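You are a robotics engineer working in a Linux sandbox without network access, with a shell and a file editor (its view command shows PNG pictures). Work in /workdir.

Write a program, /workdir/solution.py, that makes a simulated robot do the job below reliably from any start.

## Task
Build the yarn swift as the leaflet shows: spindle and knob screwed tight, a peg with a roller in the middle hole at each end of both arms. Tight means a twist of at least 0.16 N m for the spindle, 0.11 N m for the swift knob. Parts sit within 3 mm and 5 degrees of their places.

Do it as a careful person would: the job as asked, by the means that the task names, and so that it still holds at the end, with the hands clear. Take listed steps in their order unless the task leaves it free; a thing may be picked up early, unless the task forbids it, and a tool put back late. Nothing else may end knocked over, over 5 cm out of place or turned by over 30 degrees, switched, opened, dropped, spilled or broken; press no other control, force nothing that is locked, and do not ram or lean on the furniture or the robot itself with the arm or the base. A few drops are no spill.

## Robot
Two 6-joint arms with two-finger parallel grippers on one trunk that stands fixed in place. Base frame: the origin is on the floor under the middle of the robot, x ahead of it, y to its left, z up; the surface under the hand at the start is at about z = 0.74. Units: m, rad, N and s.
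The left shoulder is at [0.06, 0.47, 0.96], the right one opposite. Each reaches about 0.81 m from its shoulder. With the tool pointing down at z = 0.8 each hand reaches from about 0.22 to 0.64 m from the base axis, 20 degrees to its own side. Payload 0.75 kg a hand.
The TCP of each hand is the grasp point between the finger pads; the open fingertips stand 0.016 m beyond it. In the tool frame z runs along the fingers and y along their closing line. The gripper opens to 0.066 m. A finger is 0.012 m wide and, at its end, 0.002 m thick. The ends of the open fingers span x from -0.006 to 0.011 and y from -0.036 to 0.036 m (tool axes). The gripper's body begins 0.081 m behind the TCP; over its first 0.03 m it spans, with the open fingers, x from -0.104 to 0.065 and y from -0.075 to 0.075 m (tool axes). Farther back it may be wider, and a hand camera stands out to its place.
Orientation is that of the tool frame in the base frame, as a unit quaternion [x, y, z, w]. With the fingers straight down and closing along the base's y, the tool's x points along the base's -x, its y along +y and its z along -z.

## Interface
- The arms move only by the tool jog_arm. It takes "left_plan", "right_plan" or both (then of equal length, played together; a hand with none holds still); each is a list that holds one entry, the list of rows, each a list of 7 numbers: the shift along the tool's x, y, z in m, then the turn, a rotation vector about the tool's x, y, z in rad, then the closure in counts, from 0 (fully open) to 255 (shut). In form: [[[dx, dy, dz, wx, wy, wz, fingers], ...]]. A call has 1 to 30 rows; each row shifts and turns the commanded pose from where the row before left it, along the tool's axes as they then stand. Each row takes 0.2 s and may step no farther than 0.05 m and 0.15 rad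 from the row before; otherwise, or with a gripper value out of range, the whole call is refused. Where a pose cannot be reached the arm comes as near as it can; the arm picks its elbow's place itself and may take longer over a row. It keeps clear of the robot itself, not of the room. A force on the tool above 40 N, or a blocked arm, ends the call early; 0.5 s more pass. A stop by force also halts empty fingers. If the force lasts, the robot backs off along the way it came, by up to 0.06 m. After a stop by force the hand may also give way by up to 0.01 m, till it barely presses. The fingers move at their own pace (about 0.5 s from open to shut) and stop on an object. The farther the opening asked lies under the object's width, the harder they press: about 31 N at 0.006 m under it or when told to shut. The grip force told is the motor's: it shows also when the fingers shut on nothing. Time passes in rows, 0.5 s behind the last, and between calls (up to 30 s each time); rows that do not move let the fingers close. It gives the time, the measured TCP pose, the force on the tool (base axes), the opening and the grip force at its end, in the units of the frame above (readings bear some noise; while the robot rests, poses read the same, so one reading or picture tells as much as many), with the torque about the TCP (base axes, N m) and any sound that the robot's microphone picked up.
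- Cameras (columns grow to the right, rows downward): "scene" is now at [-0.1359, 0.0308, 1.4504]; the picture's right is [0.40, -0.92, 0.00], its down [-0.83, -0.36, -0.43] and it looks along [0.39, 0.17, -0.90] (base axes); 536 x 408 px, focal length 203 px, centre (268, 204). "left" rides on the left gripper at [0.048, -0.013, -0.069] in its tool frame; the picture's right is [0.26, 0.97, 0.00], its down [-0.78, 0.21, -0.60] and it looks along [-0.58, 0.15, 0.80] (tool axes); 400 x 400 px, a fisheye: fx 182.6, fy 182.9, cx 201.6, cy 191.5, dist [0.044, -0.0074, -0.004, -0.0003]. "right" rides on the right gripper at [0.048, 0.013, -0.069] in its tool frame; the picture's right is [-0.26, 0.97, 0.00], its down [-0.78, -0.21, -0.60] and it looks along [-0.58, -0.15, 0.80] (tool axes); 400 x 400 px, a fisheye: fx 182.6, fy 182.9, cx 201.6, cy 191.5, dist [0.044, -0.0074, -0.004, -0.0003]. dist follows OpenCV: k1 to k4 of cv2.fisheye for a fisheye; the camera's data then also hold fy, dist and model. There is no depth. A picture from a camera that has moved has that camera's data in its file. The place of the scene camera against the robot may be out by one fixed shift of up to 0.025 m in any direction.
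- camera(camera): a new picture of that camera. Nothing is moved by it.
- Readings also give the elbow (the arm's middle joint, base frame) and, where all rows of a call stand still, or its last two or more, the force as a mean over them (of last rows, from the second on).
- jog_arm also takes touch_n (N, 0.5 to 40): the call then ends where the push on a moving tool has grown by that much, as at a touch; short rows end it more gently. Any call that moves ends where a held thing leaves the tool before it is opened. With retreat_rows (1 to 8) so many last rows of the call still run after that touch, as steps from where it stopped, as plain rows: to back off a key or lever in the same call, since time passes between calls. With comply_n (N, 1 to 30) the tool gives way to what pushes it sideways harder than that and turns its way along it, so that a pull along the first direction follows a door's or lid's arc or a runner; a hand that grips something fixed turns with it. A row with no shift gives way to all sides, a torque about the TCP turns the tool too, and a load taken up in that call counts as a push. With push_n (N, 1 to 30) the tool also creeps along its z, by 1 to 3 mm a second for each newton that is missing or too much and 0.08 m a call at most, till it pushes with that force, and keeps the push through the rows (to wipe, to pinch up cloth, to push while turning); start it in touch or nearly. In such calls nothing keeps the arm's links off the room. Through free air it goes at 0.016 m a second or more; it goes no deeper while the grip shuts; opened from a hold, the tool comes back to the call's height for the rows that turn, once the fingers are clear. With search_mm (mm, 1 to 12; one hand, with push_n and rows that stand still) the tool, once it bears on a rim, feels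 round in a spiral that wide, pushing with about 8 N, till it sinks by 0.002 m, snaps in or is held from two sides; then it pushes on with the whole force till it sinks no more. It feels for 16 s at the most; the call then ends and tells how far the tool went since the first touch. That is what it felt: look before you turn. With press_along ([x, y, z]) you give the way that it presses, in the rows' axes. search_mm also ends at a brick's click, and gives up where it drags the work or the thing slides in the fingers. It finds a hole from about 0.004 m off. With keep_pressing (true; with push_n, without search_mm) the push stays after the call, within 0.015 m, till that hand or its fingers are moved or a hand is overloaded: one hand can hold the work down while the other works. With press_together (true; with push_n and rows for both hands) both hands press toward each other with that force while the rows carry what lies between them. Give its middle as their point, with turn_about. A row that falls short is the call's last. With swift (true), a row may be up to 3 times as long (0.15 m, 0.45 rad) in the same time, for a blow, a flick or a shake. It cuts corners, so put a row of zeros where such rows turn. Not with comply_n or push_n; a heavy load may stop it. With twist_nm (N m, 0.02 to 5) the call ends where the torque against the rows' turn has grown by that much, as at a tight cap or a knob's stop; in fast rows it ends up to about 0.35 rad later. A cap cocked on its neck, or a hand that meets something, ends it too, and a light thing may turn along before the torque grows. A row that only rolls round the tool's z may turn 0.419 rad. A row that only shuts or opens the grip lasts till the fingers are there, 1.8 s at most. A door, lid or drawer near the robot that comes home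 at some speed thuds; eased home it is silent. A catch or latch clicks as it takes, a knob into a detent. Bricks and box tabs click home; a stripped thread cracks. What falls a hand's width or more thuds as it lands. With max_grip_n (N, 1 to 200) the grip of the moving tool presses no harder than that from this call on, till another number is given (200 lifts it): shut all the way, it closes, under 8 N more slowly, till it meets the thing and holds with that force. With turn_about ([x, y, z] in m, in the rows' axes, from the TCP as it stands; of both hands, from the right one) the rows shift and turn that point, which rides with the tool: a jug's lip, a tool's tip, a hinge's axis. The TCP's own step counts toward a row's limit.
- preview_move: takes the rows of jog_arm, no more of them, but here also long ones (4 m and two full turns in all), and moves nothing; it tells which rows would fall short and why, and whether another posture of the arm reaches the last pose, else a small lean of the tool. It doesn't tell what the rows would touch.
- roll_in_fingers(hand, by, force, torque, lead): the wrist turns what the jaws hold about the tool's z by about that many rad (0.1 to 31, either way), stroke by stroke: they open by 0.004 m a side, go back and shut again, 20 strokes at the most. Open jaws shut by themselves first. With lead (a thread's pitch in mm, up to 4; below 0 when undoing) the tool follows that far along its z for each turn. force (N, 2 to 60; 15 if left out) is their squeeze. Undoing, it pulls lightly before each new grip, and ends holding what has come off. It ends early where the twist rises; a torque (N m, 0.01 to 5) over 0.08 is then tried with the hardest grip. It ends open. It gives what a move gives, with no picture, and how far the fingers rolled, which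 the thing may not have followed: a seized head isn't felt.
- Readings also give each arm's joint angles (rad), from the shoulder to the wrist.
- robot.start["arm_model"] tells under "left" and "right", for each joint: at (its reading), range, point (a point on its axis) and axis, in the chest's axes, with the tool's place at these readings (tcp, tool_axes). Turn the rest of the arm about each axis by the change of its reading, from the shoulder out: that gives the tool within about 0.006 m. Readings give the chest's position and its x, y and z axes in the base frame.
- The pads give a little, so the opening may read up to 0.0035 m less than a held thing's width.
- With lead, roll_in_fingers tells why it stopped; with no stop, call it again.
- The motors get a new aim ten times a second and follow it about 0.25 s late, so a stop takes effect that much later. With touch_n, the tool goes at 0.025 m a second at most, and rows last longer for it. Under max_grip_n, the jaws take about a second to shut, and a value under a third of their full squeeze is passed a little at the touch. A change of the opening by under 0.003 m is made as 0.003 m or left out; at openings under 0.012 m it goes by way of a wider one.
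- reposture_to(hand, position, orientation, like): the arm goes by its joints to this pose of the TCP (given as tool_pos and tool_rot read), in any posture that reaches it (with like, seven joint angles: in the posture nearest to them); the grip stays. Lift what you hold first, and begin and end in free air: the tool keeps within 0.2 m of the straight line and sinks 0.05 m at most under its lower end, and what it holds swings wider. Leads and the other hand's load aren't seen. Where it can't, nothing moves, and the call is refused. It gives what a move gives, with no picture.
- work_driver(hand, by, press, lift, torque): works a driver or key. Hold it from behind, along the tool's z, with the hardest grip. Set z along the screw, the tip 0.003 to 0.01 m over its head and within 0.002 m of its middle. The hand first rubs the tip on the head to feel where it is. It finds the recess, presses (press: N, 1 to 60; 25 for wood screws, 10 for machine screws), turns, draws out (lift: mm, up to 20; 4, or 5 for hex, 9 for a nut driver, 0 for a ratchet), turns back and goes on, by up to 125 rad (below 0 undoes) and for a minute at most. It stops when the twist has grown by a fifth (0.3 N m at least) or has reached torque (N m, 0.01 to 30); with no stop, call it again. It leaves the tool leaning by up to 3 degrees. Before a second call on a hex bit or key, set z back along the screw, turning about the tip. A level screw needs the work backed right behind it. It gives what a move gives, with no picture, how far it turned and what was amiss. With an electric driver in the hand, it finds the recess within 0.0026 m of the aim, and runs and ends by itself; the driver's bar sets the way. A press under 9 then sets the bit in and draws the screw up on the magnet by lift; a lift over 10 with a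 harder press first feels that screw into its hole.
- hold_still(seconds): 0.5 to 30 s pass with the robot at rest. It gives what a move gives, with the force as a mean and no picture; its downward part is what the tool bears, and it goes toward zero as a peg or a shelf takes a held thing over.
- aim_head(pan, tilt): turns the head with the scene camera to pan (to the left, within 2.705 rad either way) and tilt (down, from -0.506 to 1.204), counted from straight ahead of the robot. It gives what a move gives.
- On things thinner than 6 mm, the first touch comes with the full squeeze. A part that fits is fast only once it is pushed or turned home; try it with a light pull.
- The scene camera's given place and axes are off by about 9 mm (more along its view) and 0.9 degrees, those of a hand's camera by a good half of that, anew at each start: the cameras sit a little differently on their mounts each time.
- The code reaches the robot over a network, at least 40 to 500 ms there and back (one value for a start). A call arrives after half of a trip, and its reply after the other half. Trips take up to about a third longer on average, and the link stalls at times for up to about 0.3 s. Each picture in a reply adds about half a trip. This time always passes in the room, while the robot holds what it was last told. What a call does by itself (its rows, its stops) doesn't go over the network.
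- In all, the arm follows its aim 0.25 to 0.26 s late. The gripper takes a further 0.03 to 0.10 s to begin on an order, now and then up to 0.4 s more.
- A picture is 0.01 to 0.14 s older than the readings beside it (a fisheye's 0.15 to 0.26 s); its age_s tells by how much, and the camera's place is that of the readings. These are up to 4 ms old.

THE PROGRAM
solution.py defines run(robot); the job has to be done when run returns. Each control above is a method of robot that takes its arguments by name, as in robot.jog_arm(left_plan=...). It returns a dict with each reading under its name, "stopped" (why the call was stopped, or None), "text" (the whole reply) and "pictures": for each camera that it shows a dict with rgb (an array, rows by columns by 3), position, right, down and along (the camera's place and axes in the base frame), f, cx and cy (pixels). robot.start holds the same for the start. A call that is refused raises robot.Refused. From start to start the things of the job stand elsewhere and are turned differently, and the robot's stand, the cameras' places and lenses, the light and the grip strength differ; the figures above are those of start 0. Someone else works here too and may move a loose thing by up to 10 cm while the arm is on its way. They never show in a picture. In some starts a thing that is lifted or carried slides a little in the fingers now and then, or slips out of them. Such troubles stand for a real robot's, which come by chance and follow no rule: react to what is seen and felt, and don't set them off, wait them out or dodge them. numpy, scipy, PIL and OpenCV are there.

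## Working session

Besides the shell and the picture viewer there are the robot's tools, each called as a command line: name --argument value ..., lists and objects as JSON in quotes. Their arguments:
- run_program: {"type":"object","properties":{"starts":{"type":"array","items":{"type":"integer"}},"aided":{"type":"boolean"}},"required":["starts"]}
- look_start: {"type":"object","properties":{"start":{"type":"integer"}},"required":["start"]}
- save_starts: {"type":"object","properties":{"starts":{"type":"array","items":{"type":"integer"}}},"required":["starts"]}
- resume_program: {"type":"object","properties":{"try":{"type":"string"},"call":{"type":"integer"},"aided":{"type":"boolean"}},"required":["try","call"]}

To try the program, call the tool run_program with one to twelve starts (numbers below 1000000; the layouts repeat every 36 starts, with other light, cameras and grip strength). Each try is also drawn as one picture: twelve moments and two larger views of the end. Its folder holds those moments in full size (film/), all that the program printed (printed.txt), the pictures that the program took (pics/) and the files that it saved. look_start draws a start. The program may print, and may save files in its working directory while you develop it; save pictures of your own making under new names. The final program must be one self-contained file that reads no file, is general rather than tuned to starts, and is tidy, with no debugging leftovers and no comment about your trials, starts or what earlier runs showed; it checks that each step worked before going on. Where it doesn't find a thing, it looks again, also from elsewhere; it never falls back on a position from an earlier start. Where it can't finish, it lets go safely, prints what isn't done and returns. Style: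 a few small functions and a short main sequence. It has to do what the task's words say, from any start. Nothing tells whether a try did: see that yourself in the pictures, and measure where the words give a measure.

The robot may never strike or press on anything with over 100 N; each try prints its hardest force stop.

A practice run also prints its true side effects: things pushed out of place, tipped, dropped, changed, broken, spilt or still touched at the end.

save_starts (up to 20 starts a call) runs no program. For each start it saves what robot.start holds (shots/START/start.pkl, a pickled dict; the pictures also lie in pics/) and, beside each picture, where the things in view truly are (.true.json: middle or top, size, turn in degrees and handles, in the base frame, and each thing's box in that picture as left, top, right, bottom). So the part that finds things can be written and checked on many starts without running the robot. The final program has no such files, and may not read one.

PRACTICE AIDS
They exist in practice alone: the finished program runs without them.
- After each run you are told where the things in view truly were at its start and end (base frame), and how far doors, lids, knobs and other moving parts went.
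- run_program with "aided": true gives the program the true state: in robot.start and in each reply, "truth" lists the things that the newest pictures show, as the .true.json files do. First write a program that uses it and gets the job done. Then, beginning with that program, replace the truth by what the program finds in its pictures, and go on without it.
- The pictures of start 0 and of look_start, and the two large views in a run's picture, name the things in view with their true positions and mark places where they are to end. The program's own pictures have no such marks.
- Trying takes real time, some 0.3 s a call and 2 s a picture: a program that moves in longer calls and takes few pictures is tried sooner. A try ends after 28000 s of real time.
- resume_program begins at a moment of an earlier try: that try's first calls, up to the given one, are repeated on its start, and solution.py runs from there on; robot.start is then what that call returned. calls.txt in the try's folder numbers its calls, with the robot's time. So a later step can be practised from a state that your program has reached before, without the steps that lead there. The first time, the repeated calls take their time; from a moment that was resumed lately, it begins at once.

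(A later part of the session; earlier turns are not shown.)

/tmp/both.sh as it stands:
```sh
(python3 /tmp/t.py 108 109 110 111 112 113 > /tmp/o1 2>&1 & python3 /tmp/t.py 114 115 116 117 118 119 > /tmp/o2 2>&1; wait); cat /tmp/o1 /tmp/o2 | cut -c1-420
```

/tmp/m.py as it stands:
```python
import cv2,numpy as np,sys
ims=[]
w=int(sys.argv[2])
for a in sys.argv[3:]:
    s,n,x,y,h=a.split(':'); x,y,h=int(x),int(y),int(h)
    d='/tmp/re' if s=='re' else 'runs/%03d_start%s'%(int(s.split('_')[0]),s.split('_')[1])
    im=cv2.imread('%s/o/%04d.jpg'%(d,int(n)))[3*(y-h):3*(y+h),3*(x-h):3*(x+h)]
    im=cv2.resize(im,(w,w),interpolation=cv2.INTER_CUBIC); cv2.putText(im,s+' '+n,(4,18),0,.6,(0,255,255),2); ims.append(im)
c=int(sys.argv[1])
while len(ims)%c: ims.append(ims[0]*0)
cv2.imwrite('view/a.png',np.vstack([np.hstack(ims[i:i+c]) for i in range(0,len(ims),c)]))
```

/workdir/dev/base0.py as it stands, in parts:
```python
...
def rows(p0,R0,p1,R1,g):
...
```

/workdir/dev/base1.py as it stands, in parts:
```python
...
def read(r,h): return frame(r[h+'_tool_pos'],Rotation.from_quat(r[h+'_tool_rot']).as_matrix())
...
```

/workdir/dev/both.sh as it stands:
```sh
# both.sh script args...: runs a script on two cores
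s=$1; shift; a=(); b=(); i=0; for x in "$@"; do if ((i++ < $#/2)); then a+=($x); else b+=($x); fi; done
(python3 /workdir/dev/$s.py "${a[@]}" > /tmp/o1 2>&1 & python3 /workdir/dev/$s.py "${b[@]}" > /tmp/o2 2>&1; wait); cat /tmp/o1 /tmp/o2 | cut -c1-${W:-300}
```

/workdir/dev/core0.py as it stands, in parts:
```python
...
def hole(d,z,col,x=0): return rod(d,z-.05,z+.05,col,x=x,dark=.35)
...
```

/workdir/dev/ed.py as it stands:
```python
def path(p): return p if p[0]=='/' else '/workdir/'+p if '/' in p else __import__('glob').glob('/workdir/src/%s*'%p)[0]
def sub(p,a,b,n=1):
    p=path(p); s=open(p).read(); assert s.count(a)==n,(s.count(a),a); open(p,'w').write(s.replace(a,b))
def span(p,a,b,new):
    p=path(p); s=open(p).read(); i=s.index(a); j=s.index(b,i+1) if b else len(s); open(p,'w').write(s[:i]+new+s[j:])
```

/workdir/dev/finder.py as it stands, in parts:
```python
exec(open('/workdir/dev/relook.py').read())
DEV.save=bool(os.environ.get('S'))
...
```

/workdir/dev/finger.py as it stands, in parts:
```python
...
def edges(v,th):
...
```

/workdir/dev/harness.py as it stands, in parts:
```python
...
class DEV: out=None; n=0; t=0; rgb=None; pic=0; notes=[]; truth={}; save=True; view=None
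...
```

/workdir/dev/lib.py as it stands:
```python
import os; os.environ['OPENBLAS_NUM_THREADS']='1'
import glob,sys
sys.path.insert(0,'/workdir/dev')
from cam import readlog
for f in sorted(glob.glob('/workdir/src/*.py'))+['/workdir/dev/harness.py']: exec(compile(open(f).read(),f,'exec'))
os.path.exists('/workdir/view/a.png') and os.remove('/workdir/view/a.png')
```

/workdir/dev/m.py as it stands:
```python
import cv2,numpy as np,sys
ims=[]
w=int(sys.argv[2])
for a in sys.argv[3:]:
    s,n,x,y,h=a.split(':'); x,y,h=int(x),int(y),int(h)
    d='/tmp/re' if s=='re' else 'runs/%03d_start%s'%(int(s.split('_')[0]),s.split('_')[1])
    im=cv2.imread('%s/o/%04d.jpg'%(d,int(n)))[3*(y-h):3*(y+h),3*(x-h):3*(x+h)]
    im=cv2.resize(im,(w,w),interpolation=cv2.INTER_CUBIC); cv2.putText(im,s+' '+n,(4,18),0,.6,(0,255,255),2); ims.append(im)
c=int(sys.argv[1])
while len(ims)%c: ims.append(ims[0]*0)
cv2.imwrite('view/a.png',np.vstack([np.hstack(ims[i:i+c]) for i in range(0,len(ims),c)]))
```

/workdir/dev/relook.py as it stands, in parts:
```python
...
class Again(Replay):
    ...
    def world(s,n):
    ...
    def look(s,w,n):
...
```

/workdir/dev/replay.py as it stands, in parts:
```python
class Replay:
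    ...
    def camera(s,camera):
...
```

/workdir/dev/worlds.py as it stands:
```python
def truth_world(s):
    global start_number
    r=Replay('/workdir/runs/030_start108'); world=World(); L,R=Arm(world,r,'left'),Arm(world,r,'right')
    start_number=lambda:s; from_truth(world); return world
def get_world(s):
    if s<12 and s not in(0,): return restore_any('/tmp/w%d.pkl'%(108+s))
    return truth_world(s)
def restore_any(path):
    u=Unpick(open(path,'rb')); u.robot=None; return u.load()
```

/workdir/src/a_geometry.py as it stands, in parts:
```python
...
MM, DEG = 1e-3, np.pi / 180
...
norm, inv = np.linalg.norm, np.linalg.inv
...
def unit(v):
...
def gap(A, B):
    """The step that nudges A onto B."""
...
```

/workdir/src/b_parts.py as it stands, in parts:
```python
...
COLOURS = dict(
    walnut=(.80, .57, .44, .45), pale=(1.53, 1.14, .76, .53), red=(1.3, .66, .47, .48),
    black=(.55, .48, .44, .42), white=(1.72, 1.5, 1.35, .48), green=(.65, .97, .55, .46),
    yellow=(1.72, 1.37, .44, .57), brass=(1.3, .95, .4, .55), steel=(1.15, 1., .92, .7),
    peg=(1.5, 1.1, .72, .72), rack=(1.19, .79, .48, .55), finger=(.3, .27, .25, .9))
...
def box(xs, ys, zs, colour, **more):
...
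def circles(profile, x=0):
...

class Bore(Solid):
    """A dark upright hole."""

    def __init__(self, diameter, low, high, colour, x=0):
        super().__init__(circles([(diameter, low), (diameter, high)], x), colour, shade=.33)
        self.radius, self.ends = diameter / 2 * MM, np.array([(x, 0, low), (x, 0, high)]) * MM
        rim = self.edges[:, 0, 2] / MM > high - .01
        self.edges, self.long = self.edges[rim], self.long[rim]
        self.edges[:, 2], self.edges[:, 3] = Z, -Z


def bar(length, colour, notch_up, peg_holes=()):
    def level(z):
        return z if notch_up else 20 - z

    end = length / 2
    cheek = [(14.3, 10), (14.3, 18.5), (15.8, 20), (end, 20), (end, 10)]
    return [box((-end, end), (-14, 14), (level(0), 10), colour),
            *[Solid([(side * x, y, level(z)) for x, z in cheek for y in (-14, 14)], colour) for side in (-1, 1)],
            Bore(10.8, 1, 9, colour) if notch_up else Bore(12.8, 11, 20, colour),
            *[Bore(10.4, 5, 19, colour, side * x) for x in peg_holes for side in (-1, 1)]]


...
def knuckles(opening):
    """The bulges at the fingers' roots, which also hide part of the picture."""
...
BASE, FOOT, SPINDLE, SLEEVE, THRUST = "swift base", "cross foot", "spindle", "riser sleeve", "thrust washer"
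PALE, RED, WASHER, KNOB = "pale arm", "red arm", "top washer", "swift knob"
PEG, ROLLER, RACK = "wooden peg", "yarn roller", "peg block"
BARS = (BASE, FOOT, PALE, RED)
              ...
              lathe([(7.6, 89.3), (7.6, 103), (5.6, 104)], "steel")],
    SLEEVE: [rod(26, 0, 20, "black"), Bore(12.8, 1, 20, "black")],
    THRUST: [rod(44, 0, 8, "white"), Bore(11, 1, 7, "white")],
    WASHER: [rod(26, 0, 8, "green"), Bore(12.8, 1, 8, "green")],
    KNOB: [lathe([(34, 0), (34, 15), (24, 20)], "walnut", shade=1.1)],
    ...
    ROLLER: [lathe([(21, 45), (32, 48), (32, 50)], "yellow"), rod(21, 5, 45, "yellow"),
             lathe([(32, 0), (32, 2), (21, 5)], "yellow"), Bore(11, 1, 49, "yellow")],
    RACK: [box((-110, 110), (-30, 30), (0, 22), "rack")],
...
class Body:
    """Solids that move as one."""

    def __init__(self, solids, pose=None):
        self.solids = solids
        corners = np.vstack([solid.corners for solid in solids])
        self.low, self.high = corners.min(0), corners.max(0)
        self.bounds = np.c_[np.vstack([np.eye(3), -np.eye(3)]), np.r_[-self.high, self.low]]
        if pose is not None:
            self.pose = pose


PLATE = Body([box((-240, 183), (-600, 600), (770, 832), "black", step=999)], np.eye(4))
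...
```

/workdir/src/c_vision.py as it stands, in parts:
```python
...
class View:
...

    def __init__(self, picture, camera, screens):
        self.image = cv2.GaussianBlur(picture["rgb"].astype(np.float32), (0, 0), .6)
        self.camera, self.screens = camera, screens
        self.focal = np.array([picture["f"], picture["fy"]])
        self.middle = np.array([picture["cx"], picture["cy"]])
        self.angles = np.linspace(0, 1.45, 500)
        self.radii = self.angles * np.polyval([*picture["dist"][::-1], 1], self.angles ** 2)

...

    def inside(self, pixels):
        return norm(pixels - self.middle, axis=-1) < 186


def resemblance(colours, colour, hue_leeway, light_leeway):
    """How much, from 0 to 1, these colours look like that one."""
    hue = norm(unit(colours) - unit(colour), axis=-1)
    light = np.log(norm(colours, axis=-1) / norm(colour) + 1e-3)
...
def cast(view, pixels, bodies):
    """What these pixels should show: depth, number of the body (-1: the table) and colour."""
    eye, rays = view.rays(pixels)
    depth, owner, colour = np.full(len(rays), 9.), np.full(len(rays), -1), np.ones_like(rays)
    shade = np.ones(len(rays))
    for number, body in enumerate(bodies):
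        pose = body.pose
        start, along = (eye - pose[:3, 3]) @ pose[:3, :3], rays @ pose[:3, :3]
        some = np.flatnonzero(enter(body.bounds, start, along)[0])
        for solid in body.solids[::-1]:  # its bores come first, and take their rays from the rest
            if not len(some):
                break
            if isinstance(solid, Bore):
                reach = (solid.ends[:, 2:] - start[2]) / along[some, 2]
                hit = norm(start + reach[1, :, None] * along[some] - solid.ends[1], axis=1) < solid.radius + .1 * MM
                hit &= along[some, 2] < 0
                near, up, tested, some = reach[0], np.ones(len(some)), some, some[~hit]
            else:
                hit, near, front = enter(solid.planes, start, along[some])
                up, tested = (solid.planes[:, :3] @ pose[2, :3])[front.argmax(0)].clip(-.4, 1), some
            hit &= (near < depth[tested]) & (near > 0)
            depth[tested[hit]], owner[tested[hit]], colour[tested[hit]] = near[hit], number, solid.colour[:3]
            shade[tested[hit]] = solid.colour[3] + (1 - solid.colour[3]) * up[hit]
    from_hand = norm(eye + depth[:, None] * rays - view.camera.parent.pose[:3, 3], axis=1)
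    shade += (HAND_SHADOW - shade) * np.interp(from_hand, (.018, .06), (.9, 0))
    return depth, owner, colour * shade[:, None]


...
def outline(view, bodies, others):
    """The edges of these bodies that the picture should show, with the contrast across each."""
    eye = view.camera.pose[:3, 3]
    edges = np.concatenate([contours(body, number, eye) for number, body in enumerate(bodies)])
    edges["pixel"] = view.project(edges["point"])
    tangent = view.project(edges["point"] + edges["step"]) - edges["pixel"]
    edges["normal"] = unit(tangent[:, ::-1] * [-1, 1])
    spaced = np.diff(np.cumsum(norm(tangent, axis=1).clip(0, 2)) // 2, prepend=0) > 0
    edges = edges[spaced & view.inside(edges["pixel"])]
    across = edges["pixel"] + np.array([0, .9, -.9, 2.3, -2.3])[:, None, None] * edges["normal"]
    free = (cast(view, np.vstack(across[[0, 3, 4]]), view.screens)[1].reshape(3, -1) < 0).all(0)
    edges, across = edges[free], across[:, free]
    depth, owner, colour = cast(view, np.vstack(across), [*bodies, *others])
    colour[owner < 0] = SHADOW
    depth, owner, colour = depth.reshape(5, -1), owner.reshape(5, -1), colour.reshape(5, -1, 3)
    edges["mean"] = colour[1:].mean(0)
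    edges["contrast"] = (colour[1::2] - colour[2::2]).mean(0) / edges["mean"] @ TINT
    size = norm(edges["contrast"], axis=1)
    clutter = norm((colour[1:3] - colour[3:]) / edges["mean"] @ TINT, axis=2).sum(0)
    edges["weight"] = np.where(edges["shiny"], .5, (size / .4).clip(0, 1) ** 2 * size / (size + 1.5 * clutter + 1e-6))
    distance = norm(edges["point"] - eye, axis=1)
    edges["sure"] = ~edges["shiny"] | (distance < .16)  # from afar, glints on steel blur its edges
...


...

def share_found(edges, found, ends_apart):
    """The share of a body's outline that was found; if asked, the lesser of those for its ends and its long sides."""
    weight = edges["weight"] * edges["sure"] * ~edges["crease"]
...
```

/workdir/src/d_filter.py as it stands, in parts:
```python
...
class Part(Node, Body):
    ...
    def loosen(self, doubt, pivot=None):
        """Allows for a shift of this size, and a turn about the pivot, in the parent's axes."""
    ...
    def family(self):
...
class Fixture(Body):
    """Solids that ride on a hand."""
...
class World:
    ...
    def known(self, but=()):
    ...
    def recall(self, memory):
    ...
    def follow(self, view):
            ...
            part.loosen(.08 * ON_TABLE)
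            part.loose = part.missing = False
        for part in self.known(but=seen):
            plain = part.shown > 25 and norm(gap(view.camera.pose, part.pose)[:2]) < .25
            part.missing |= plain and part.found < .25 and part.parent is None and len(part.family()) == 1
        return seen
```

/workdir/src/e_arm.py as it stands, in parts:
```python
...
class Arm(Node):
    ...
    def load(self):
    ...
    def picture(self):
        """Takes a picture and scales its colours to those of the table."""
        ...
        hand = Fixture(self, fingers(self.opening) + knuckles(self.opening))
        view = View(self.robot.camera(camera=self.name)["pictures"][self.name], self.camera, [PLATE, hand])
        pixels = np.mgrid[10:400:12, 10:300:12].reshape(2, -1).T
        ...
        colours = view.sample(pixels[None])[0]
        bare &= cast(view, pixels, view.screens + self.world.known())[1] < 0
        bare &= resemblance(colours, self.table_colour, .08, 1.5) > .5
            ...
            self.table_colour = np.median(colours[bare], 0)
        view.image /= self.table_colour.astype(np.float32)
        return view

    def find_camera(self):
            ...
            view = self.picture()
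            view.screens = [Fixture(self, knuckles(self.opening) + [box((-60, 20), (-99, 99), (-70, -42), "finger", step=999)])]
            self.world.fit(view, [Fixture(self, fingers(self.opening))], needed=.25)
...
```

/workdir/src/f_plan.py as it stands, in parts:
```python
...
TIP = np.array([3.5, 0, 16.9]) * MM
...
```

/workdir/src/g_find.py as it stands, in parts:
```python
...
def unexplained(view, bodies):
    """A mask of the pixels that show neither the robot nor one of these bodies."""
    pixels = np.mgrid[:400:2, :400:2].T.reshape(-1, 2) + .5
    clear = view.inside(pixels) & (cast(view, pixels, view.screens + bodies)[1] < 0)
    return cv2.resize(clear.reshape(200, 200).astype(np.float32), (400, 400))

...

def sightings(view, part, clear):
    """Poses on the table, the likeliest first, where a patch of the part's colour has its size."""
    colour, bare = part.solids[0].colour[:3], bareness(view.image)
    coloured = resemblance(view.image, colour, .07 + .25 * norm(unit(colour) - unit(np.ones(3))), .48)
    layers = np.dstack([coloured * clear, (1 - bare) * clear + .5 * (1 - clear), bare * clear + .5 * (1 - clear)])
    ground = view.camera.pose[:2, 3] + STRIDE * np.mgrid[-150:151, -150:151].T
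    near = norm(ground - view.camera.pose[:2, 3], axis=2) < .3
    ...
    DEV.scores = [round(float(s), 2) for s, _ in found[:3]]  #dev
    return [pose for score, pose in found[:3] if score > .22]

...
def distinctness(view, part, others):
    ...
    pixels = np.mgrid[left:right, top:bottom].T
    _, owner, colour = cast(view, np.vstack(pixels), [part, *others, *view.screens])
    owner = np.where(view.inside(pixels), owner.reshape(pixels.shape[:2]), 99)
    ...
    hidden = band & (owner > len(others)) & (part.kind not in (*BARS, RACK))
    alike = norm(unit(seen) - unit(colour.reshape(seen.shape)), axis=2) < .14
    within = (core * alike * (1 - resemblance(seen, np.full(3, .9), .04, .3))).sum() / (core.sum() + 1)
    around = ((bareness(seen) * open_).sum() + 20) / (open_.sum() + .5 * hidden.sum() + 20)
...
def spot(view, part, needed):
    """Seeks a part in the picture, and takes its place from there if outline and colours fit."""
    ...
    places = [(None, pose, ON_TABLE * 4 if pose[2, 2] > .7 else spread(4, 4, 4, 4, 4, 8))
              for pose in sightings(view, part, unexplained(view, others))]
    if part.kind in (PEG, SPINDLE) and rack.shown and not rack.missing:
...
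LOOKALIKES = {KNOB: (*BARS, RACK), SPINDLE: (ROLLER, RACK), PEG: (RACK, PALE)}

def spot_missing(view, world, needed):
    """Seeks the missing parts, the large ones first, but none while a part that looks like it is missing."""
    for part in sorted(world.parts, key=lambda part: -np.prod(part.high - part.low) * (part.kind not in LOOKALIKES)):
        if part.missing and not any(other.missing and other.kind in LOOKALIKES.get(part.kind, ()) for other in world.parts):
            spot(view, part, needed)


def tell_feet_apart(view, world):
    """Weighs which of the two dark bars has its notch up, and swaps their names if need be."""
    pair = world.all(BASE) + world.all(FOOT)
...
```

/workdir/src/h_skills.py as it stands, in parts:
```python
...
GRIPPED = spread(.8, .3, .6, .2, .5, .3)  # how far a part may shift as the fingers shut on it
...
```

```bash
cd /workdir && cat > /tmp/e.py <<'E'
import sys; sys.path.insert(0,'/workdir/dev')
from ed import *
span('b_','class Bore(Solid):','def bar(','''class Bore(Solid):
    """A dark upright hole. The lip of its chamfer is a paler one, which does not show in every light."""

    def __init__(self, diameter, low, high, colour, x=0, lip=False):
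        super().__init__(circles([(diameter, low), (diameter, high)], x), colour, shade=.65 if lip else .33)
        self.radius, self.ends = diameter / 2 * MM, np.array([(x, 0, low), (x, 0, high)]) * MM
        self.through = not (x or lip)
        heights = self.edges[:, 0, 2] / MM
        rim = (heights > high - .01) | (heights < low + .01) & self.through
        self.edges, self.long = self.edges[rim], self.long[rim]
        self.edges[:, 2], self.edges[:, 3] = Z, Z / 2 if lip else -Z


def chamfered_bore(low, high, colour):
    return [Bore(12.8, high - 1, high, colour, lip=True), Bore(10.8, low + 1, high - 1, colour)]


''')
sub('b_','''            Bore(10.8, 1, 9, colour) if notch_up else Bore(12.8, 11, 20, colour),''','''            *([Bore(10.8, 1, 9, colour)] if notch_up else chamfered_bore(10, 20, colour)),''')
sub('b_','Bore(12.8, 1, 20, "black")','*chamfered_bore(0, 20, "black")')
sub('b_','Bore(12.8, 1, 8, "green")','*chamfered_bore(0, 8, "green")')
sub('b_','Bore(11, 1, 49, "yellow")','*chamfered_bore(0, 50, "yellow")')
sub('c_','''    def __init__(self, picture, camera, screens):
        self.image = cv2.GaussianBlur(picture["rgb"].astype(np.float32), (0, 0), .6)
        self.camera, self.screens = camera, screens
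''','''    def __init__(self, picture, camera, hand):
        self.image = cv2.GaussianBlur(picture["rgb"].astype(np.float32), (0, 0), .6)
        self.camera, self.hand, self.white = camera, hand, 255
''')
sub('c_','''                hit = norm(start + reach[1, :, None] * along[some] - solid.ends[1], axis=1) < solid.radius + .1 * MM
                hit &= along[some, 2] < 0
                near, up, tested, some = reach[0], np.ones(len(some)), some, some[~hit]
''','''                out, hit = norm(start + reach[..., None] * along[some] - solid.ends[:, None], axis=2) < solid.radius + .1 * MM
                hit &= along[some, 2] < 0
                near, up, tested, some = reach[0], np.ones(len(some)), some, some[~hit]
                hit &= ~(out & solid.through & (body.parent is view.camera.parent))
''')
sub('c_','return depth, owner, colour * shade[:, None]','return depth, owner, np.minimum(colour * shade[:, None], view.white)')
sub('c_','np.vstack(across[[0, 3, 4]]), view.screens)','np.vstack(across[[0, 3, 4]]), [view.hand])')
sub('c_','[*bodies, *others])','[*bodies, *others, PLATE])')
span('c_','def share_found',None,'''def share_found(edges, found, apart):
    """The share of a body's outline that was found; if asked, the least of those for its long sides, steel and the rest."""
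    weight = edges["weight"] * edges["sure"] * ~edges["crease"]
    sorts = [edges["long"], edges["shiny"], ~edges["long"] & ~edges["shiny"]]
    sorts = [weight * sort for sort in sorts if apart and weight @ sort > 10] or [weight]
    return min(sort @ (found * (1 + .5 * edges["shiny"])) / max(sort.sum(), 1e-6) for sort in sorts)


''')
sub('e_','self.camera, [PLATE, hand])','self.camera, hand)')
sub('e_','view.screens + self.world.known()','[PLATE, hand, *self.world.known()]')
sub('e_','''        view.image /= self.table_colour.astype(np.float32)
''','''        view.image, view.white = view.image / self.table_colour.astype(np.float32), view.white / self.table_colour
''')
sub('e_','view.screens = [Fixture(self, knuckles(self.opening) + [box((-60, 20), (-99, 99), (-70, -42), "finger", step=999)])]','view.hand = Fixture(self, knuckles(self.opening) + [box((-60, 20), (-99, 99), (-70, -42), "finger", step=999)])')
sub('g_','view.screens + bodies','[PLATE, view.hand, *bodies]')
sub('g_','[part, *others, *view.screens]','[part, *others, PLATE, view.hand]')
sub('g_','''    layers = np.dstack([coloured * clear, (1 - bare) * clear + .5 * (1 - clear), bare * clear + .5 * (1 - clear)])
''','''    uneven = cv2.morphologyEx(np.log(view.image.mean(2) + .05), cv2.MORPH_GRADIENT, np.ones((3, 3)))
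    layers = np.dstack([coloured, 1 - bare * np.interp(uneven, (.08, .2), (1, 0)), bare]) * clear[..., None]
    layers[..., 1:] += .5 - .5 * clear[..., None]
''')
sub('g_','def sightings(view, part, clear):','def sightings(view, part, clear, needed):')
sub('g_','if score > .22]','if score > needed]')
sub('g_','unexplained(view, others))]','unexplained(view, others), needed - (.3 if part.kind in (*BARS, RACK, SPINDLE) else .4))]')
span('g_','def spot_missing','def tell_feet','''def spot_missing(view, world, needed):
    """Seeks the parts that are missing or fit badly, the large ones first, but none while one that looks like it is missing."""
    for part in sorted(world.parts, key=lambda part: -np.prod(part.high - part.low) * (part.kind not in LOOKALIKES)):
        doubtful = part.missing or part.shown > 25 and part.found < .6 and not part.handled
        if doubtful and not any(other.missing and other.kind in LOOKALIKES.get(part.kind, ()) for other in world.parts):
            spot(view, part, needed)


''')
sub('g_','''            part.missing = False
            return True
        world.recall(memory)
    return False
''','''            for member in part.family():
                member.missing = part is rack and member is not rack
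            return
        world.recall(memory)
''')
sub('d_','part.parent is None and len(part.family()) == 1','part.parent is None and (part.kind == RACK or len(part.family()) == 1)')
sub('b_','''    """Solids that move as one."""
''','''    """Solids that move as one."""

    parent = None
''')
E
python3 /tmp/e.py && S=1 K=roller python3 dev/finder.py 129 2>&1 | tail -12; python3 dev/m.py 3 500 re:33:110:100:30 re:33:85:45:30 re:31:110:125:30
```

```text
== 129 cpu 26 missing spindle roller | odd | false (19, 'red') | votes 116 | spindle -
    33 [0.49, 0.47] 113 0.94 [359.  13. 765.] [0.94, 0.98] True
    33 [0.47, 0.43] 89 0.96 [303. 136. 765.] [0.91, 0.97] True
    33 [0.43, 0.13] 106 0.95 [ 357. -106.  765.] [0.96, 0.94] True
```

View /workdir/view/a.png

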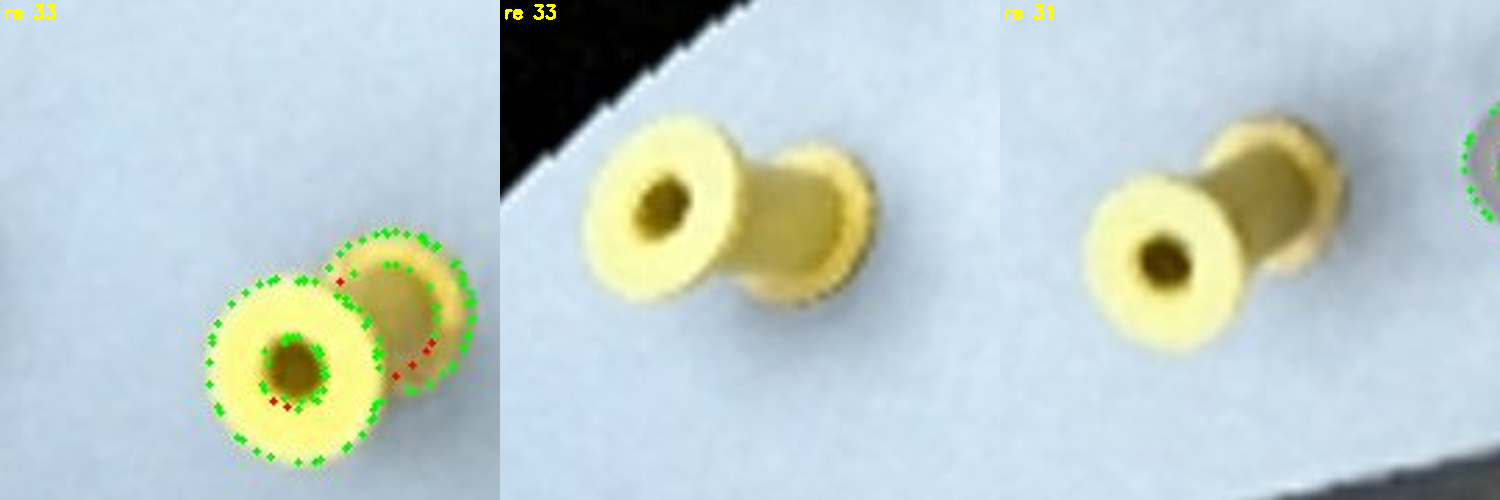

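```bash
cd /workdir && cat > /tmp/e.py <<'E'
import sys; sys.path.insert(0,'/workdir/dev')
from ed import *
sub('c_','''    def inside(self, pixels):
        return norm(pixels - self.middle, axis=-1) < 186
''','''    def inside(self, pixels):
        return norm(pixels - self.middle, axis=-1) < 186

    def looks(self, colour):
        """How a colour comes out, without and with some glare on it."""
        return [np.minimum(colour + glare * np.array(COLOURS["white"][:3]) * colour[..., 1:2], self.white) for glare in (0, .16)]
''')
sub('g_','''    coloured = resemblance(view.image, colour, .07 + .25 * norm(unit(colour) - unit(np.ones(3))), .48)
''','''    hue_leeway = .07 + .25 * norm(unit(colour) - unit(np.ones(3)))
    coloured = np.max([resemblance(view.image, look, hue_leeway, .48) for look in view.looks(colour)], 0)
''')
sub('g_','''    alike = norm(unit(seen) - unit(colour.reshape(seen.shape)), axis=2) < .14
''','''    alike = norm(unit(seen) - unit(view.looks(colour.reshape(seen.shape))), axis=3).min(0) < .14
''')
E
python3 /tmp/e.py && bash dev/both.sh finder $(seq 108 131) | sed 's/| spindle [0-9]* /| /; s/cpu [0-9]* //'
```

```text
== 108 missing knob | odd | false | votes 227 | 0.80 0.95 0.76
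== 109 missing | odd | false (37, 'roller') | votes 259 | 0.88 0.53 0.74
== 110 missing | odd | false | votes 169 | 0.97
== 111 missing | odd | false | votes 191 | 0.94 0.96 0.92 0.88
== 112 missing block | odd | false | votes 153 | 0.74 0.92
== 113 missing | odd | false | votes 260 | 0.89 0.69
== 114 missing spindle roller | odd | false | votes 238 | spindle -
== 115 missing | odd | false | votes 357 | 0.76 0.96 0.91 0.95 0.96
== 116 missing | odd | false | votes 240 | 0.90
== 117 missing | odd | false | votes 287 | 0.88 0.91
== 118 missing | odd | false | votes 257 | 0.80 0.89 0.91 0.91 0.86
== 119 missing | odd | false | votes 293 | 0.82 0.69 0.68 0.93 0.87
== 120 missing | odd | false (19, 'pale') (19, 'red') | votes 100 | 0.87 0.88
== 121 missing | odd | false (21, 'pale') | votes 138 | 1.00 0.94
== 122 missing | odd | false | votes 156 | 1.00
== 123 missing | odd | false | votes 268 | 0.96 0.80 0.74
== 124 missing | odd | false | votes 219 | 0.91
== 125 missing | odd | false | votes 163 | 1.00
== 126 missing | odd | false | votes 192 | 0.80 0.91
== 127 missing | odd | false | votes 259 | 0.70 0.96
== 128 missing | odd | false | votes 148 | 0.85 0.82
== 129 missing | odd | false (19, 'red') | votes 116 | 0.99
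== 130 missing | odd ('pale', array([  9., -16.,  -0.])) ('red', array([ 14., -11.,   0.])) | false (33, 'thrust') | votes 126 | spindle 0
== 131 missing | odd | false | votes 167 | 0.84 0.66
```

```bash
cd /workdir && (S=1 K=l python3 dev/finder.py 114 2>&1 | tail -14 | cut -c1-120; cp -r /tmp/re/o /tmp/o114; ls /tmp/re/o | tr '\n' ' '; python3 - <<'E'
import pickle
T=pickle.load(open('/workdir/dev/allt.pkl','rb'))
print([(t['name'][-6:],t['centre']) for t in T[6] if t['name'] in('spindle','yarn roller')])
for s,k in ((112,'block'),(120,'arm'),(130,'thrust'),(109,'roller'),(108,'knob')):
    print(s,[(o[0],o[2][:1],round(o[4],2),o[5].tolist()[:2],o[6],o[7]) for o in pickle.load(open('/tmp/out%d.pkl'%s,'rb')) if k in o[1] and (o[7] or k=='knob')][:7])
E
) | sed 's/np.float64//g'
```

```text
== 114 cpu 36 missing spindle roller | odd | false | votes 238 | spindle -
    27 [0.84, 0.8, 0.6] 499 0.95 [423. 590. 750.] [0.98, 0.99] True
    37 [0.78, 0.73, 0.68] 136 0.77 [516. -60. 751.] [1.0, 0.83] True
    37 [0.72, 0.3] 56 1.00 [259.  95. 750.] [0.93, 0.99] True
    39 [0.69, 0.63] 111 0.82 [350.   9. 765.] [0.92, 0.99] True
    39 [0.64, 0.18] 118 0.91 [318. -59. 765.] [0.95, 0.98] True
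    42 [0.56, 0.07] 99 0.83 [235. -90. 765.] [0.93, 0.75] True
0002.jpg 0004.jpg 0006.jpg 0008.jpg 0009.jpg 0010.jpg 0011.jpg 0013.jpg 0015.jpg 0017.jpg 0019.jpg 0021.jpg 0023.jpg 0025.jpg 0027.jpg 0029.jpg 0031.jpg 0033.jpg 0035.jpg 0036.jpg 0037.jpg 0038.jpg 0039.jpg 0040.jpg 0042.jpg 0044.jpg 0046.jpg 0048.jpg 0050.jpg 0052.jpg 0054.jpg 0056.jpg 0058.jpg 0081.jpg 0082.jpg 0083.jpg 0084.jpg 0085.jpg 0086.jpg 0087.jpg 0088.jpg 0089.jpg 0090.jpg 0097.jpg 0099.jpg 0101.jpg 0103.jpg 0104.jpg 0105.jpg 0106.jpg 0108.jpg 0110.jpg 0111.jpg 0113.jpg 0114.jpg 0115.jpg 0117.jpg 0119.jpg 0121.jpg 0124.jpg 0126.jpg 0128.jpg 0135.jpg 0137.jpg 0139.jpg 0141.jpg 0142.jpg 0143.jpg 0145.jpg 0146.jpg 0148.jpg 0150.jpg 0152.jpg 0153.jpg 0154.jpg 0155.jpg 0156.jpg 0157.jpg 0158.jpg 0159.jpg 0161.jpg 0162.jpg 0163.jpg 0164.jpg 0165.jpg 0166.jpg 0168.jpg 0170.jpg 0178.jpg 0219.jpg 0221.jpg 0223.jpg 0225.jpg 0227.jpg 0285.jpg 0287.jpg 0289.jpg 0291.jpg 0293.jpg 0295.jpg 0311.jpg 0313.jpg 0315.jpg 0317.jpg 0321.jpg 0323.jpg 0325.jpg 0327.jpg 0329.jpg 0344.jpg 0346.jpg 0348.jpg 0350.jpg 0352.jpg 0354.jpg 0376.jpg 0378.jpg 0380.jpg 0382.jpg 0384.jpg 0406.jpg 0408.jpg 0409.jpg 0410.jpg 0411.jpg 0412.jpg 0413.jpg 0434.jpg 0435.jpg 0436.jpg 0437.jpg 0438.jpg 0439.jpg 0440.jpg 0441.jpg 0463.jpg 0465.jpg 0467.jpg 0469.jpg 0480.jpg 0482.jpg 0484.jpg 0486.jpg 0487.jpg 0488.jpg 0489.jpg 0490.jpg 0491.jpg 0493.jpg 0542.jpg 0544.jpg 0546.jpg 0548.jpg 0563.jpg 0565.jpg 0567.jpg 0569.jpg 0595.jpg 0597.jpg 0599.jpg 0601.jpg 0620.jpg 0622.jpg 0624.jpg 0626.jpg 0628.jpg 0651.jpg 0653.jpg 0655.jpg 0657.jpg 0659.jpg 0672.jpg 0674.jpg 0676.jpg 0678.jpg 0680.jpg 0682.jpg 0683.jpg 0684.jpg 0685.jpg 0686.jpg 0688.jpg 0689.jpg 0690.jpg 0691.jpg 0693.jpg 0695.jpg 0705.jpg 0707.jpg 0709.jpg 0711.jpg 0712.jpg 0713.jpg 0714.jpg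 0715.jpg 0716.jpg 0717.jpg 0718.jpg 0720.jpg 0722.jpg 0724.jpg 0726.jpg 0728.jpg 0730.jpg 0750.jpg 0751.jpg 0752.jpg 0756.jpg 0758.jpg 0760.jpg 0762.jpg 0784.jpg 0786.jpg 0788.jpg 0790.jpg 0792.jpg 0794.jpg 0796.jpg 0818.jpg 0819.jpg 0820.jpg 0824.jpg 0826.jpg 0828.jpg 0830.jpg 0832.jpg 0834.jpg 0836.jpg 0839.jpg 0841.jpg 0843.jpg 0845.jpg 0847.jpg 0865.jpg 0867.jpg 0869.jpg 0871.jpg 0873.jpg 0875.jpg 0877.jpg 0885.jpg 0886.jpg 0887.jpg 0891.jpg 0893.jpg 0895.jpg 0951.jpg 0952.jpg 0953.jpg 0955.jpg 0957.jpg 0959.jpg 0961.jpg 0963.jpg 0982.jpg 0983.jpg 0984.jpg 0988.jpg 0990.jpg 0992.jpg 0994.jpg 0996.jpg 0998.jpg 1019.jpg 1021.jpg 1023.jpg 1025.jpg 1027.jpg 1029.jpg 1031.jpg 1033.jpg 1035.jpg 1037.jpg 1050.jpg 1051.jpg 1052.jpg 1056.jpg 1058.jpg 1060.jpg 1062.jpg 1149.jpg 1151.jpg 1153.jpg 1155.jpg 1157.jpg 1159.jpg 1161.jpg 1162.jpg 1163.jpg 1167.jpg 1169.jpg 1171.jpg 1213.jpg 1214.jpg 1215.jpg 1219.jpg 1220.jpg 1221.jpg 1223.jpg 1225.jpg 1226.jpg 1228.jpg 1230.jpg 1232.jpg 1234.jpg 1453.jpg 1454.jpg 1455.jpg 1459.jpg 1461.jpg 1463.jpg [('roller', [0.227, 0.001, 0.765]), ('roller', [0.35, 0.012, 0.765]), ('roller', [0.318, -0.056, 0.765]), ('roller', [0.238, -0.089, 0.765]), ('pindle', [0.503, 0.054, 0.751])]
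112 [(37, [0.92], (0.88), [485.0, 12.0], [0.99, 0.93], True)]
120 [(19, [0.43], (0.95), [296.0, 712.0], [0.99, 0.87], True), (19, [0.8], (0.6), [300.0, 834.0], [0.97, 0.86], True)]
130 [(33, [0.89], (0.98), [244.0, -35.0], [1.0, 0.98], True)]
109 [(37, [0.64], (0.95), [449.0, -34.0], [0.94, 0.97], True), (37, [0.59], (0.95), [462.0, -129.0], [0.95, 0.94], True), (37, [0.42], (0.9), [377.0, -11.0], [0.94, 0.73], True), (42, [0.71], (0.98), [279.0, -122.0], [0.93, 0.96], True)]
108 []
```

```bash
cd /workdir && python3 dev/m.py 3 450 re:39:200:130:130 re:42:200:130:130 re:56:200:130:130; rm -rf /tmp/o114 /tmp/re/o
```

```text
(no output)
```

View /workdir/view/a.png

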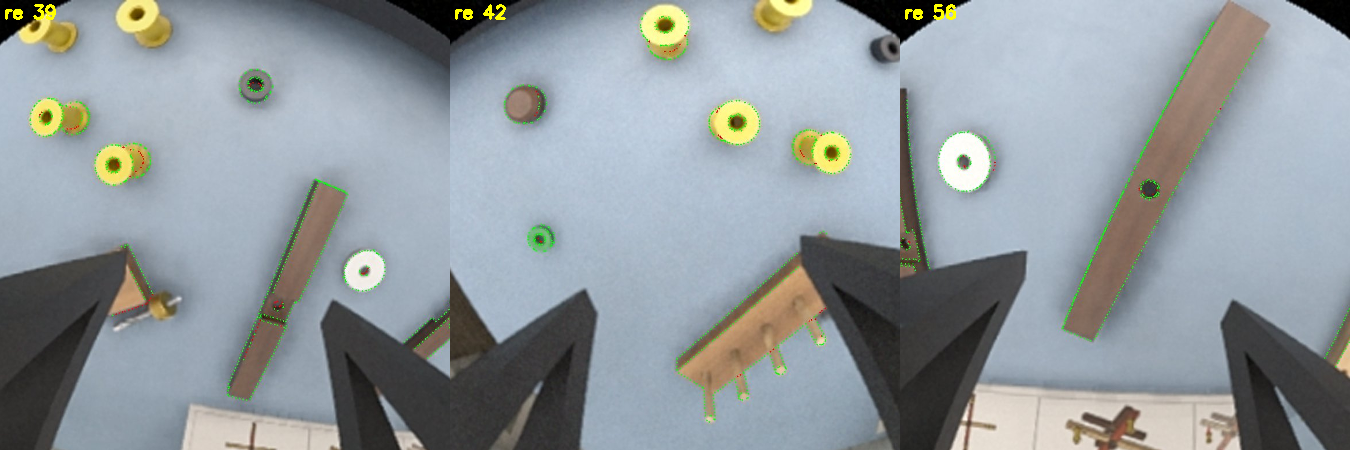

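```bash
cd /workdir && cat > dev/held.py <<'E'
exec(open('/workdir/dev/relook.py').read())
import re
DEV.save=bool(os.environ.get('S'))
for name in sys.argv[1:]:
    A=Again(name); rows={}
    pics=sorted(int(f[-8:-4]) for f in glob.glob(A.dir+'/o/*.jpg'))
    grips=[(int(l.split()[0][1:]),l) for l in open(A.dir+'/log.txt') if ' GRIP ' in l and any(k in l for k in('red','foot','sleeve','top washer','roller'))]
    for g,l in grips:
        for n in [n for n in pics if n>g][:4:3]:
            w=A.world(n-1); held=[a.load for a in w.arms if a.load]
            if not held: continue
            p=held[0]; p.loosen(GRIPPED,TIP); old=p.local.copy(); A.look(w,n)
            rows.setdefault(p.kind,[]).append((p.found,*(gap(old,p.local)[[0,2]]/MM)))
    print(name[-3:],*['%s f%.2f/%.2f dx%.1f dz%.1f |'%(k.split()[k!=RED][:4],np.min(v,0)[0],*np.mean(v,0)) for k,v in rows.items()])
E
bash dev/both.sh held 036_start1{20,23,24,25,28,29,30,31}
```

```text
120 foot f0.45/0.55 dx0.5 dz0.4 | slee f0.85/0.87 dx-0.4 dz0.3 | red f0.57/0.72 dx-0.1 dz0.3 | wash f0.76/0.83 dx-0.3 dz0.8 | roll f0.51/0.74 dx-0.3 dz-0.0 |
123 foot f0.41/0.61 dx0.3 dz0.1 | slee f0.97/0.98 dx-0.3 dz-0.2 | wash f0.69/0.82 dx-1.2 dz-0.1 | red f0.63/0.81 dx-0.7 dz0.1 | roll f0.69/0.77 dx-0.3 dz-0.4 |
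124 roll f0.72/0.80 dx-0.2 dz-0.4 | foot f0.41/0.61 dx-0.0 dz-0.2 | slee f0.84/0.86 dx-0.6 dz0.6 | wash f0.87/0.89 dx-0.9 dz0.6 | red f0.67/0.76 dx-0.0 dz0.4 |
125 foot f0.44/0.64 dx-0.1 dz-0.1 | slee f0.81/0.81 dx-0.0 dz0.8 | red f0.79/0.83 dx1.0 dz0.4 |
128 foot f0.41/0.59 dx-0.5 dz-0.1 | slee f0.85/0.92 dx-0.7 dz-0.2 | wash f0.67/0.78 dx-0.7 dz0.0 | red f0.54/0.69 dx-0.4 dz0.5 | roll f0.30/0.68 dx-0.6 dz-0.4 |
129 slee f0.77/0.87 dx-0.5 dz0.6 | foot f0.20/0.50 dx0.0 dz0.0 | red f0.59/0.65 dx0.1 dz0.2 | wash f0.69/0.76 dx-0.2 dz0.4 | roll f0.56/0.76 dx-0.2 dz-0.1 |
130 roll f0.69/0.77 dx-0.4 dz-0.2 | foot f0.29/0.49 dx0.2 dz-0.3 | slee f0.70/0.73 dx-0.8 dz-0.1 | red f0.53/0.70 dx-0.3 dz0.1 | wash f0.81/0.83 dx-0.2 dz0.2 |
131 foot f0.54/0.60 dx-0.1 dz0.0 | slee f0.91/0.91 dx-0.0 dz0.2 | wash f0.69/0.77 dx-0.3 dz0.4 | red f0.57/0.72 dx-0.0 dz0.2 | roll f0.44/0.73 dx-0.1 dz-0.4 |
```

```bash
cd /workdir && cat > /tmp/a.py <<'E'
exec(open('/workdir/dev/relook.py').read())
k=0
for s,kind,j in ((129,'foot',3),(130,'foot',3),(123,'foot',3),(124,'foot',3),(128,'foot',3),(125,'red',0),(123,'top washer',3),(123,'red',1)):
    A=Again('036_start%d'%s); pics=sorted(int(f[-8:-4]) for f in glob.glob(A.dir+'/o/*.jpg'))
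    g=[int(l.split()[0][1:]) for l in open(A.dir+'/log.txt') if ' GRIP ' in l and kind in l][-1 if kind!='red' else 0]
    n=[n for n in pics if n>g][j]; w=A.world(n-1); p=[a.load for a in w.arms if a.load][0]; p.loosen(GRIPPED,TIP); A.look(w,n); k+=1
    os.rename('o/%04d.jpg'%n,'o/%04d.jpg'%k); print(s,kind,n,round(p.found,2))
E
python3 /tmp/a.py; python3 dev/m.py 4 380 $(for k in 1 2 3 4 5 6; do echo re:$k:222:122:40; done) re:7:203:160:40 re:8:222:122:40
```

```text
129 foot 187 0.2
130 foot 109 0.29
123 foot 88 0.41
124 foot 108 0.41
128 foot 123 0.41
125 red 595 0.86
123 top washer 662 0.69
123 red 588 0.87
```

View /workdir/view/a.png

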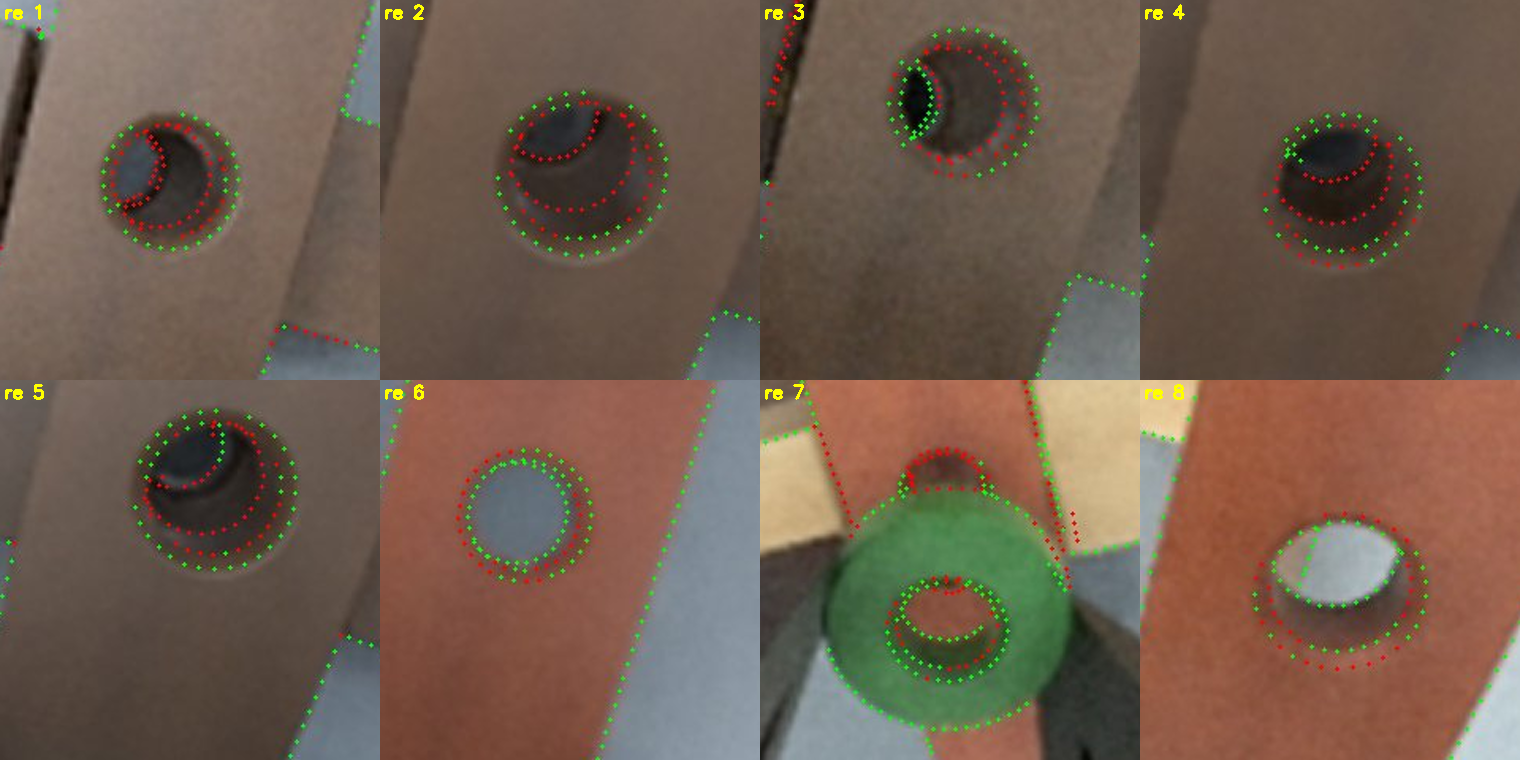

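```bash
cd /workdir && cat > /tmp/e.py <<'E'
import sys; sys.path.insert(0,'/workdir/dev')
from ed import *
sub('b_','= Z, Z / 2 if lip else -Z','= Z, -Z')
sub('b_','''"""A dark upright hole. The lip of its chamfer is a paler one, which does not show in every light."""''','''"""A dark upright hole, or the paler lip around one."""''')
sub('c_','''    shade = np.ones(len(rays))
''','''    shade, beyond_hole = np.ones(len(rays)), np.zeros(len(rays), bool)
''')
sub('c_','''                hit &= ~(out & solid.through & (body.parent is view.camera.parent))
''','''                if solid.through and body.parent is view.camera.parent:
                    beyond_hole[tested], hit = hit & out, hit & ~out
''')
sub('c_','''    return depth, owner, np.minimum(''','''    shade[beyond_hole & (owner >= 0)] *= .45
    return depth, owner, np.minimum(''')
E
python3 /tmp/e.py && bash dev/both.sh held 036_start1{20,23,24,25,28,29,30,31}
```

```text
120 foot f0.67/0.69 dx0.5 dz0.4 | slee f0.87/0.87 dx-0.4 dz0.3 | red f0.70/0.78 dx-0.1 dz0.3 | wash f0.81/0.86 dx-0.3 dz0.7 | roll f0.50/0.67 dx-0.3 dz-0.0 |
123 foot f0.60/0.70 dx0.3 dz0.1 | slee f0.92/0.95 dx-0.3 dz-0.2 | wash f0.73/0.78 dx-1.2 dz-0.1 | red f0.72/0.78 dx-0.7 dz0.1 | roll f0.59/0.68 dx-0.3 dz-0.4 |
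124 roll f0.66/0.71 dx-0.2 dz-0.4 | foot f0.52/0.67 dx-0.0 dz-0.2 | slee f0.82/0.85 dx-0.6 dz0.6 | wash f0.83/0.85 dx-0.9 dz0.6 | red f0.75/0.76 dx-0.1 dz0.4 |
125 foot f0.56/0.70 dx-0.1 dz-0.1 | slee f0.80/0.81 dx-0.0 dz0.8 | red f0.76/0.79 dx1.0 dz0.4 |
128 foot f0.64/0.73 dx-0.5 dz-0.1 | slee f0.85/0.90 dx-0.7 dz-0.2 | wash f0.78/0.80 dx-0.7 dz0.0 | red f0.76/0.80 dx-0.4 dz0.5 | roll f0.30/0.63 dx-0.6 dz-0.4 |
129 slee f0.83/0.85 dx-0.5 dz0.6 | foot f0.50/0.66 dx0.0 dz-0.0 | red f0.71/0.75 dx0.1 dz0.2 | wash f0.66/0.75 dx-0.2 dz0.3 | roll f0.54/0.70 dx-0.2 dz-0.1 |
130 roll f0.64/0.70 dx-0.4 dz-0.2 | foot f0.51/0.63 dx0.2 dz-0.4 | slee f0.68/0.73 dx-0.7 dz-0.1 | red f0.71/0.79 dx-0.3 dz0.1 | wash f0.78/0.81 dx-0.2 dz0.2 |
131 foot f0.67/0.69 dx-0.1 dz0.0 | slee f0.83/0.85 dx-0.0 dz0.2 | wash f0.72/0.77 dx-0.3 dz0.4 | red f0.71/0.78 dx-0.0 dz0.3 | roll f0.42/0.67 dx-0.1 dz-0.4 |
```

```bash
cd /workdir && cat > /tmp/a.py <<'E'
exec(open('/workdir/dev/relook.py').read())
k=0
for s,kind,j in [(s,'roller',0) for s in (120,123,124,128,129,130,131)]+[(131,'roller',1)]:
    A=Again('036_start%d'%s); pics=sorted(int(f[-8:-4]) for f in glob.glob(A.dir+'/o/*.jpg'))
    g=[int(l.split()[0][1:]) for l in open(A.dir+'/log.txt') if ' GRIP ' in l and kind in l][-2]
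    n=[n for n in pics if n>g][j]; w=A.world(n-1); p=[a.load for a in w.arms if a.load][0]; p.loosen(GRIPPED,TIP); A.look(w,n); k+=1
    os.rename('o/%04d.jpg'%n,'o/%04d.jpg'%k); print(s,n,round(p.found,2),end='; ')
E
python3 /tmp/a.py; python3 dev/m.py 4 380 $(for k in 1 2 3 4 5 6 7 8; do echo re:$k:200:172:48; done)
```

```text
120 1159 0.71; 123 1374 0.72; 124 1230 0.77; 128 1160 0.73; 129 1149 0.72; 130 1201 0.77; 131 1128 0.73; 131 1130 0.67; 
```

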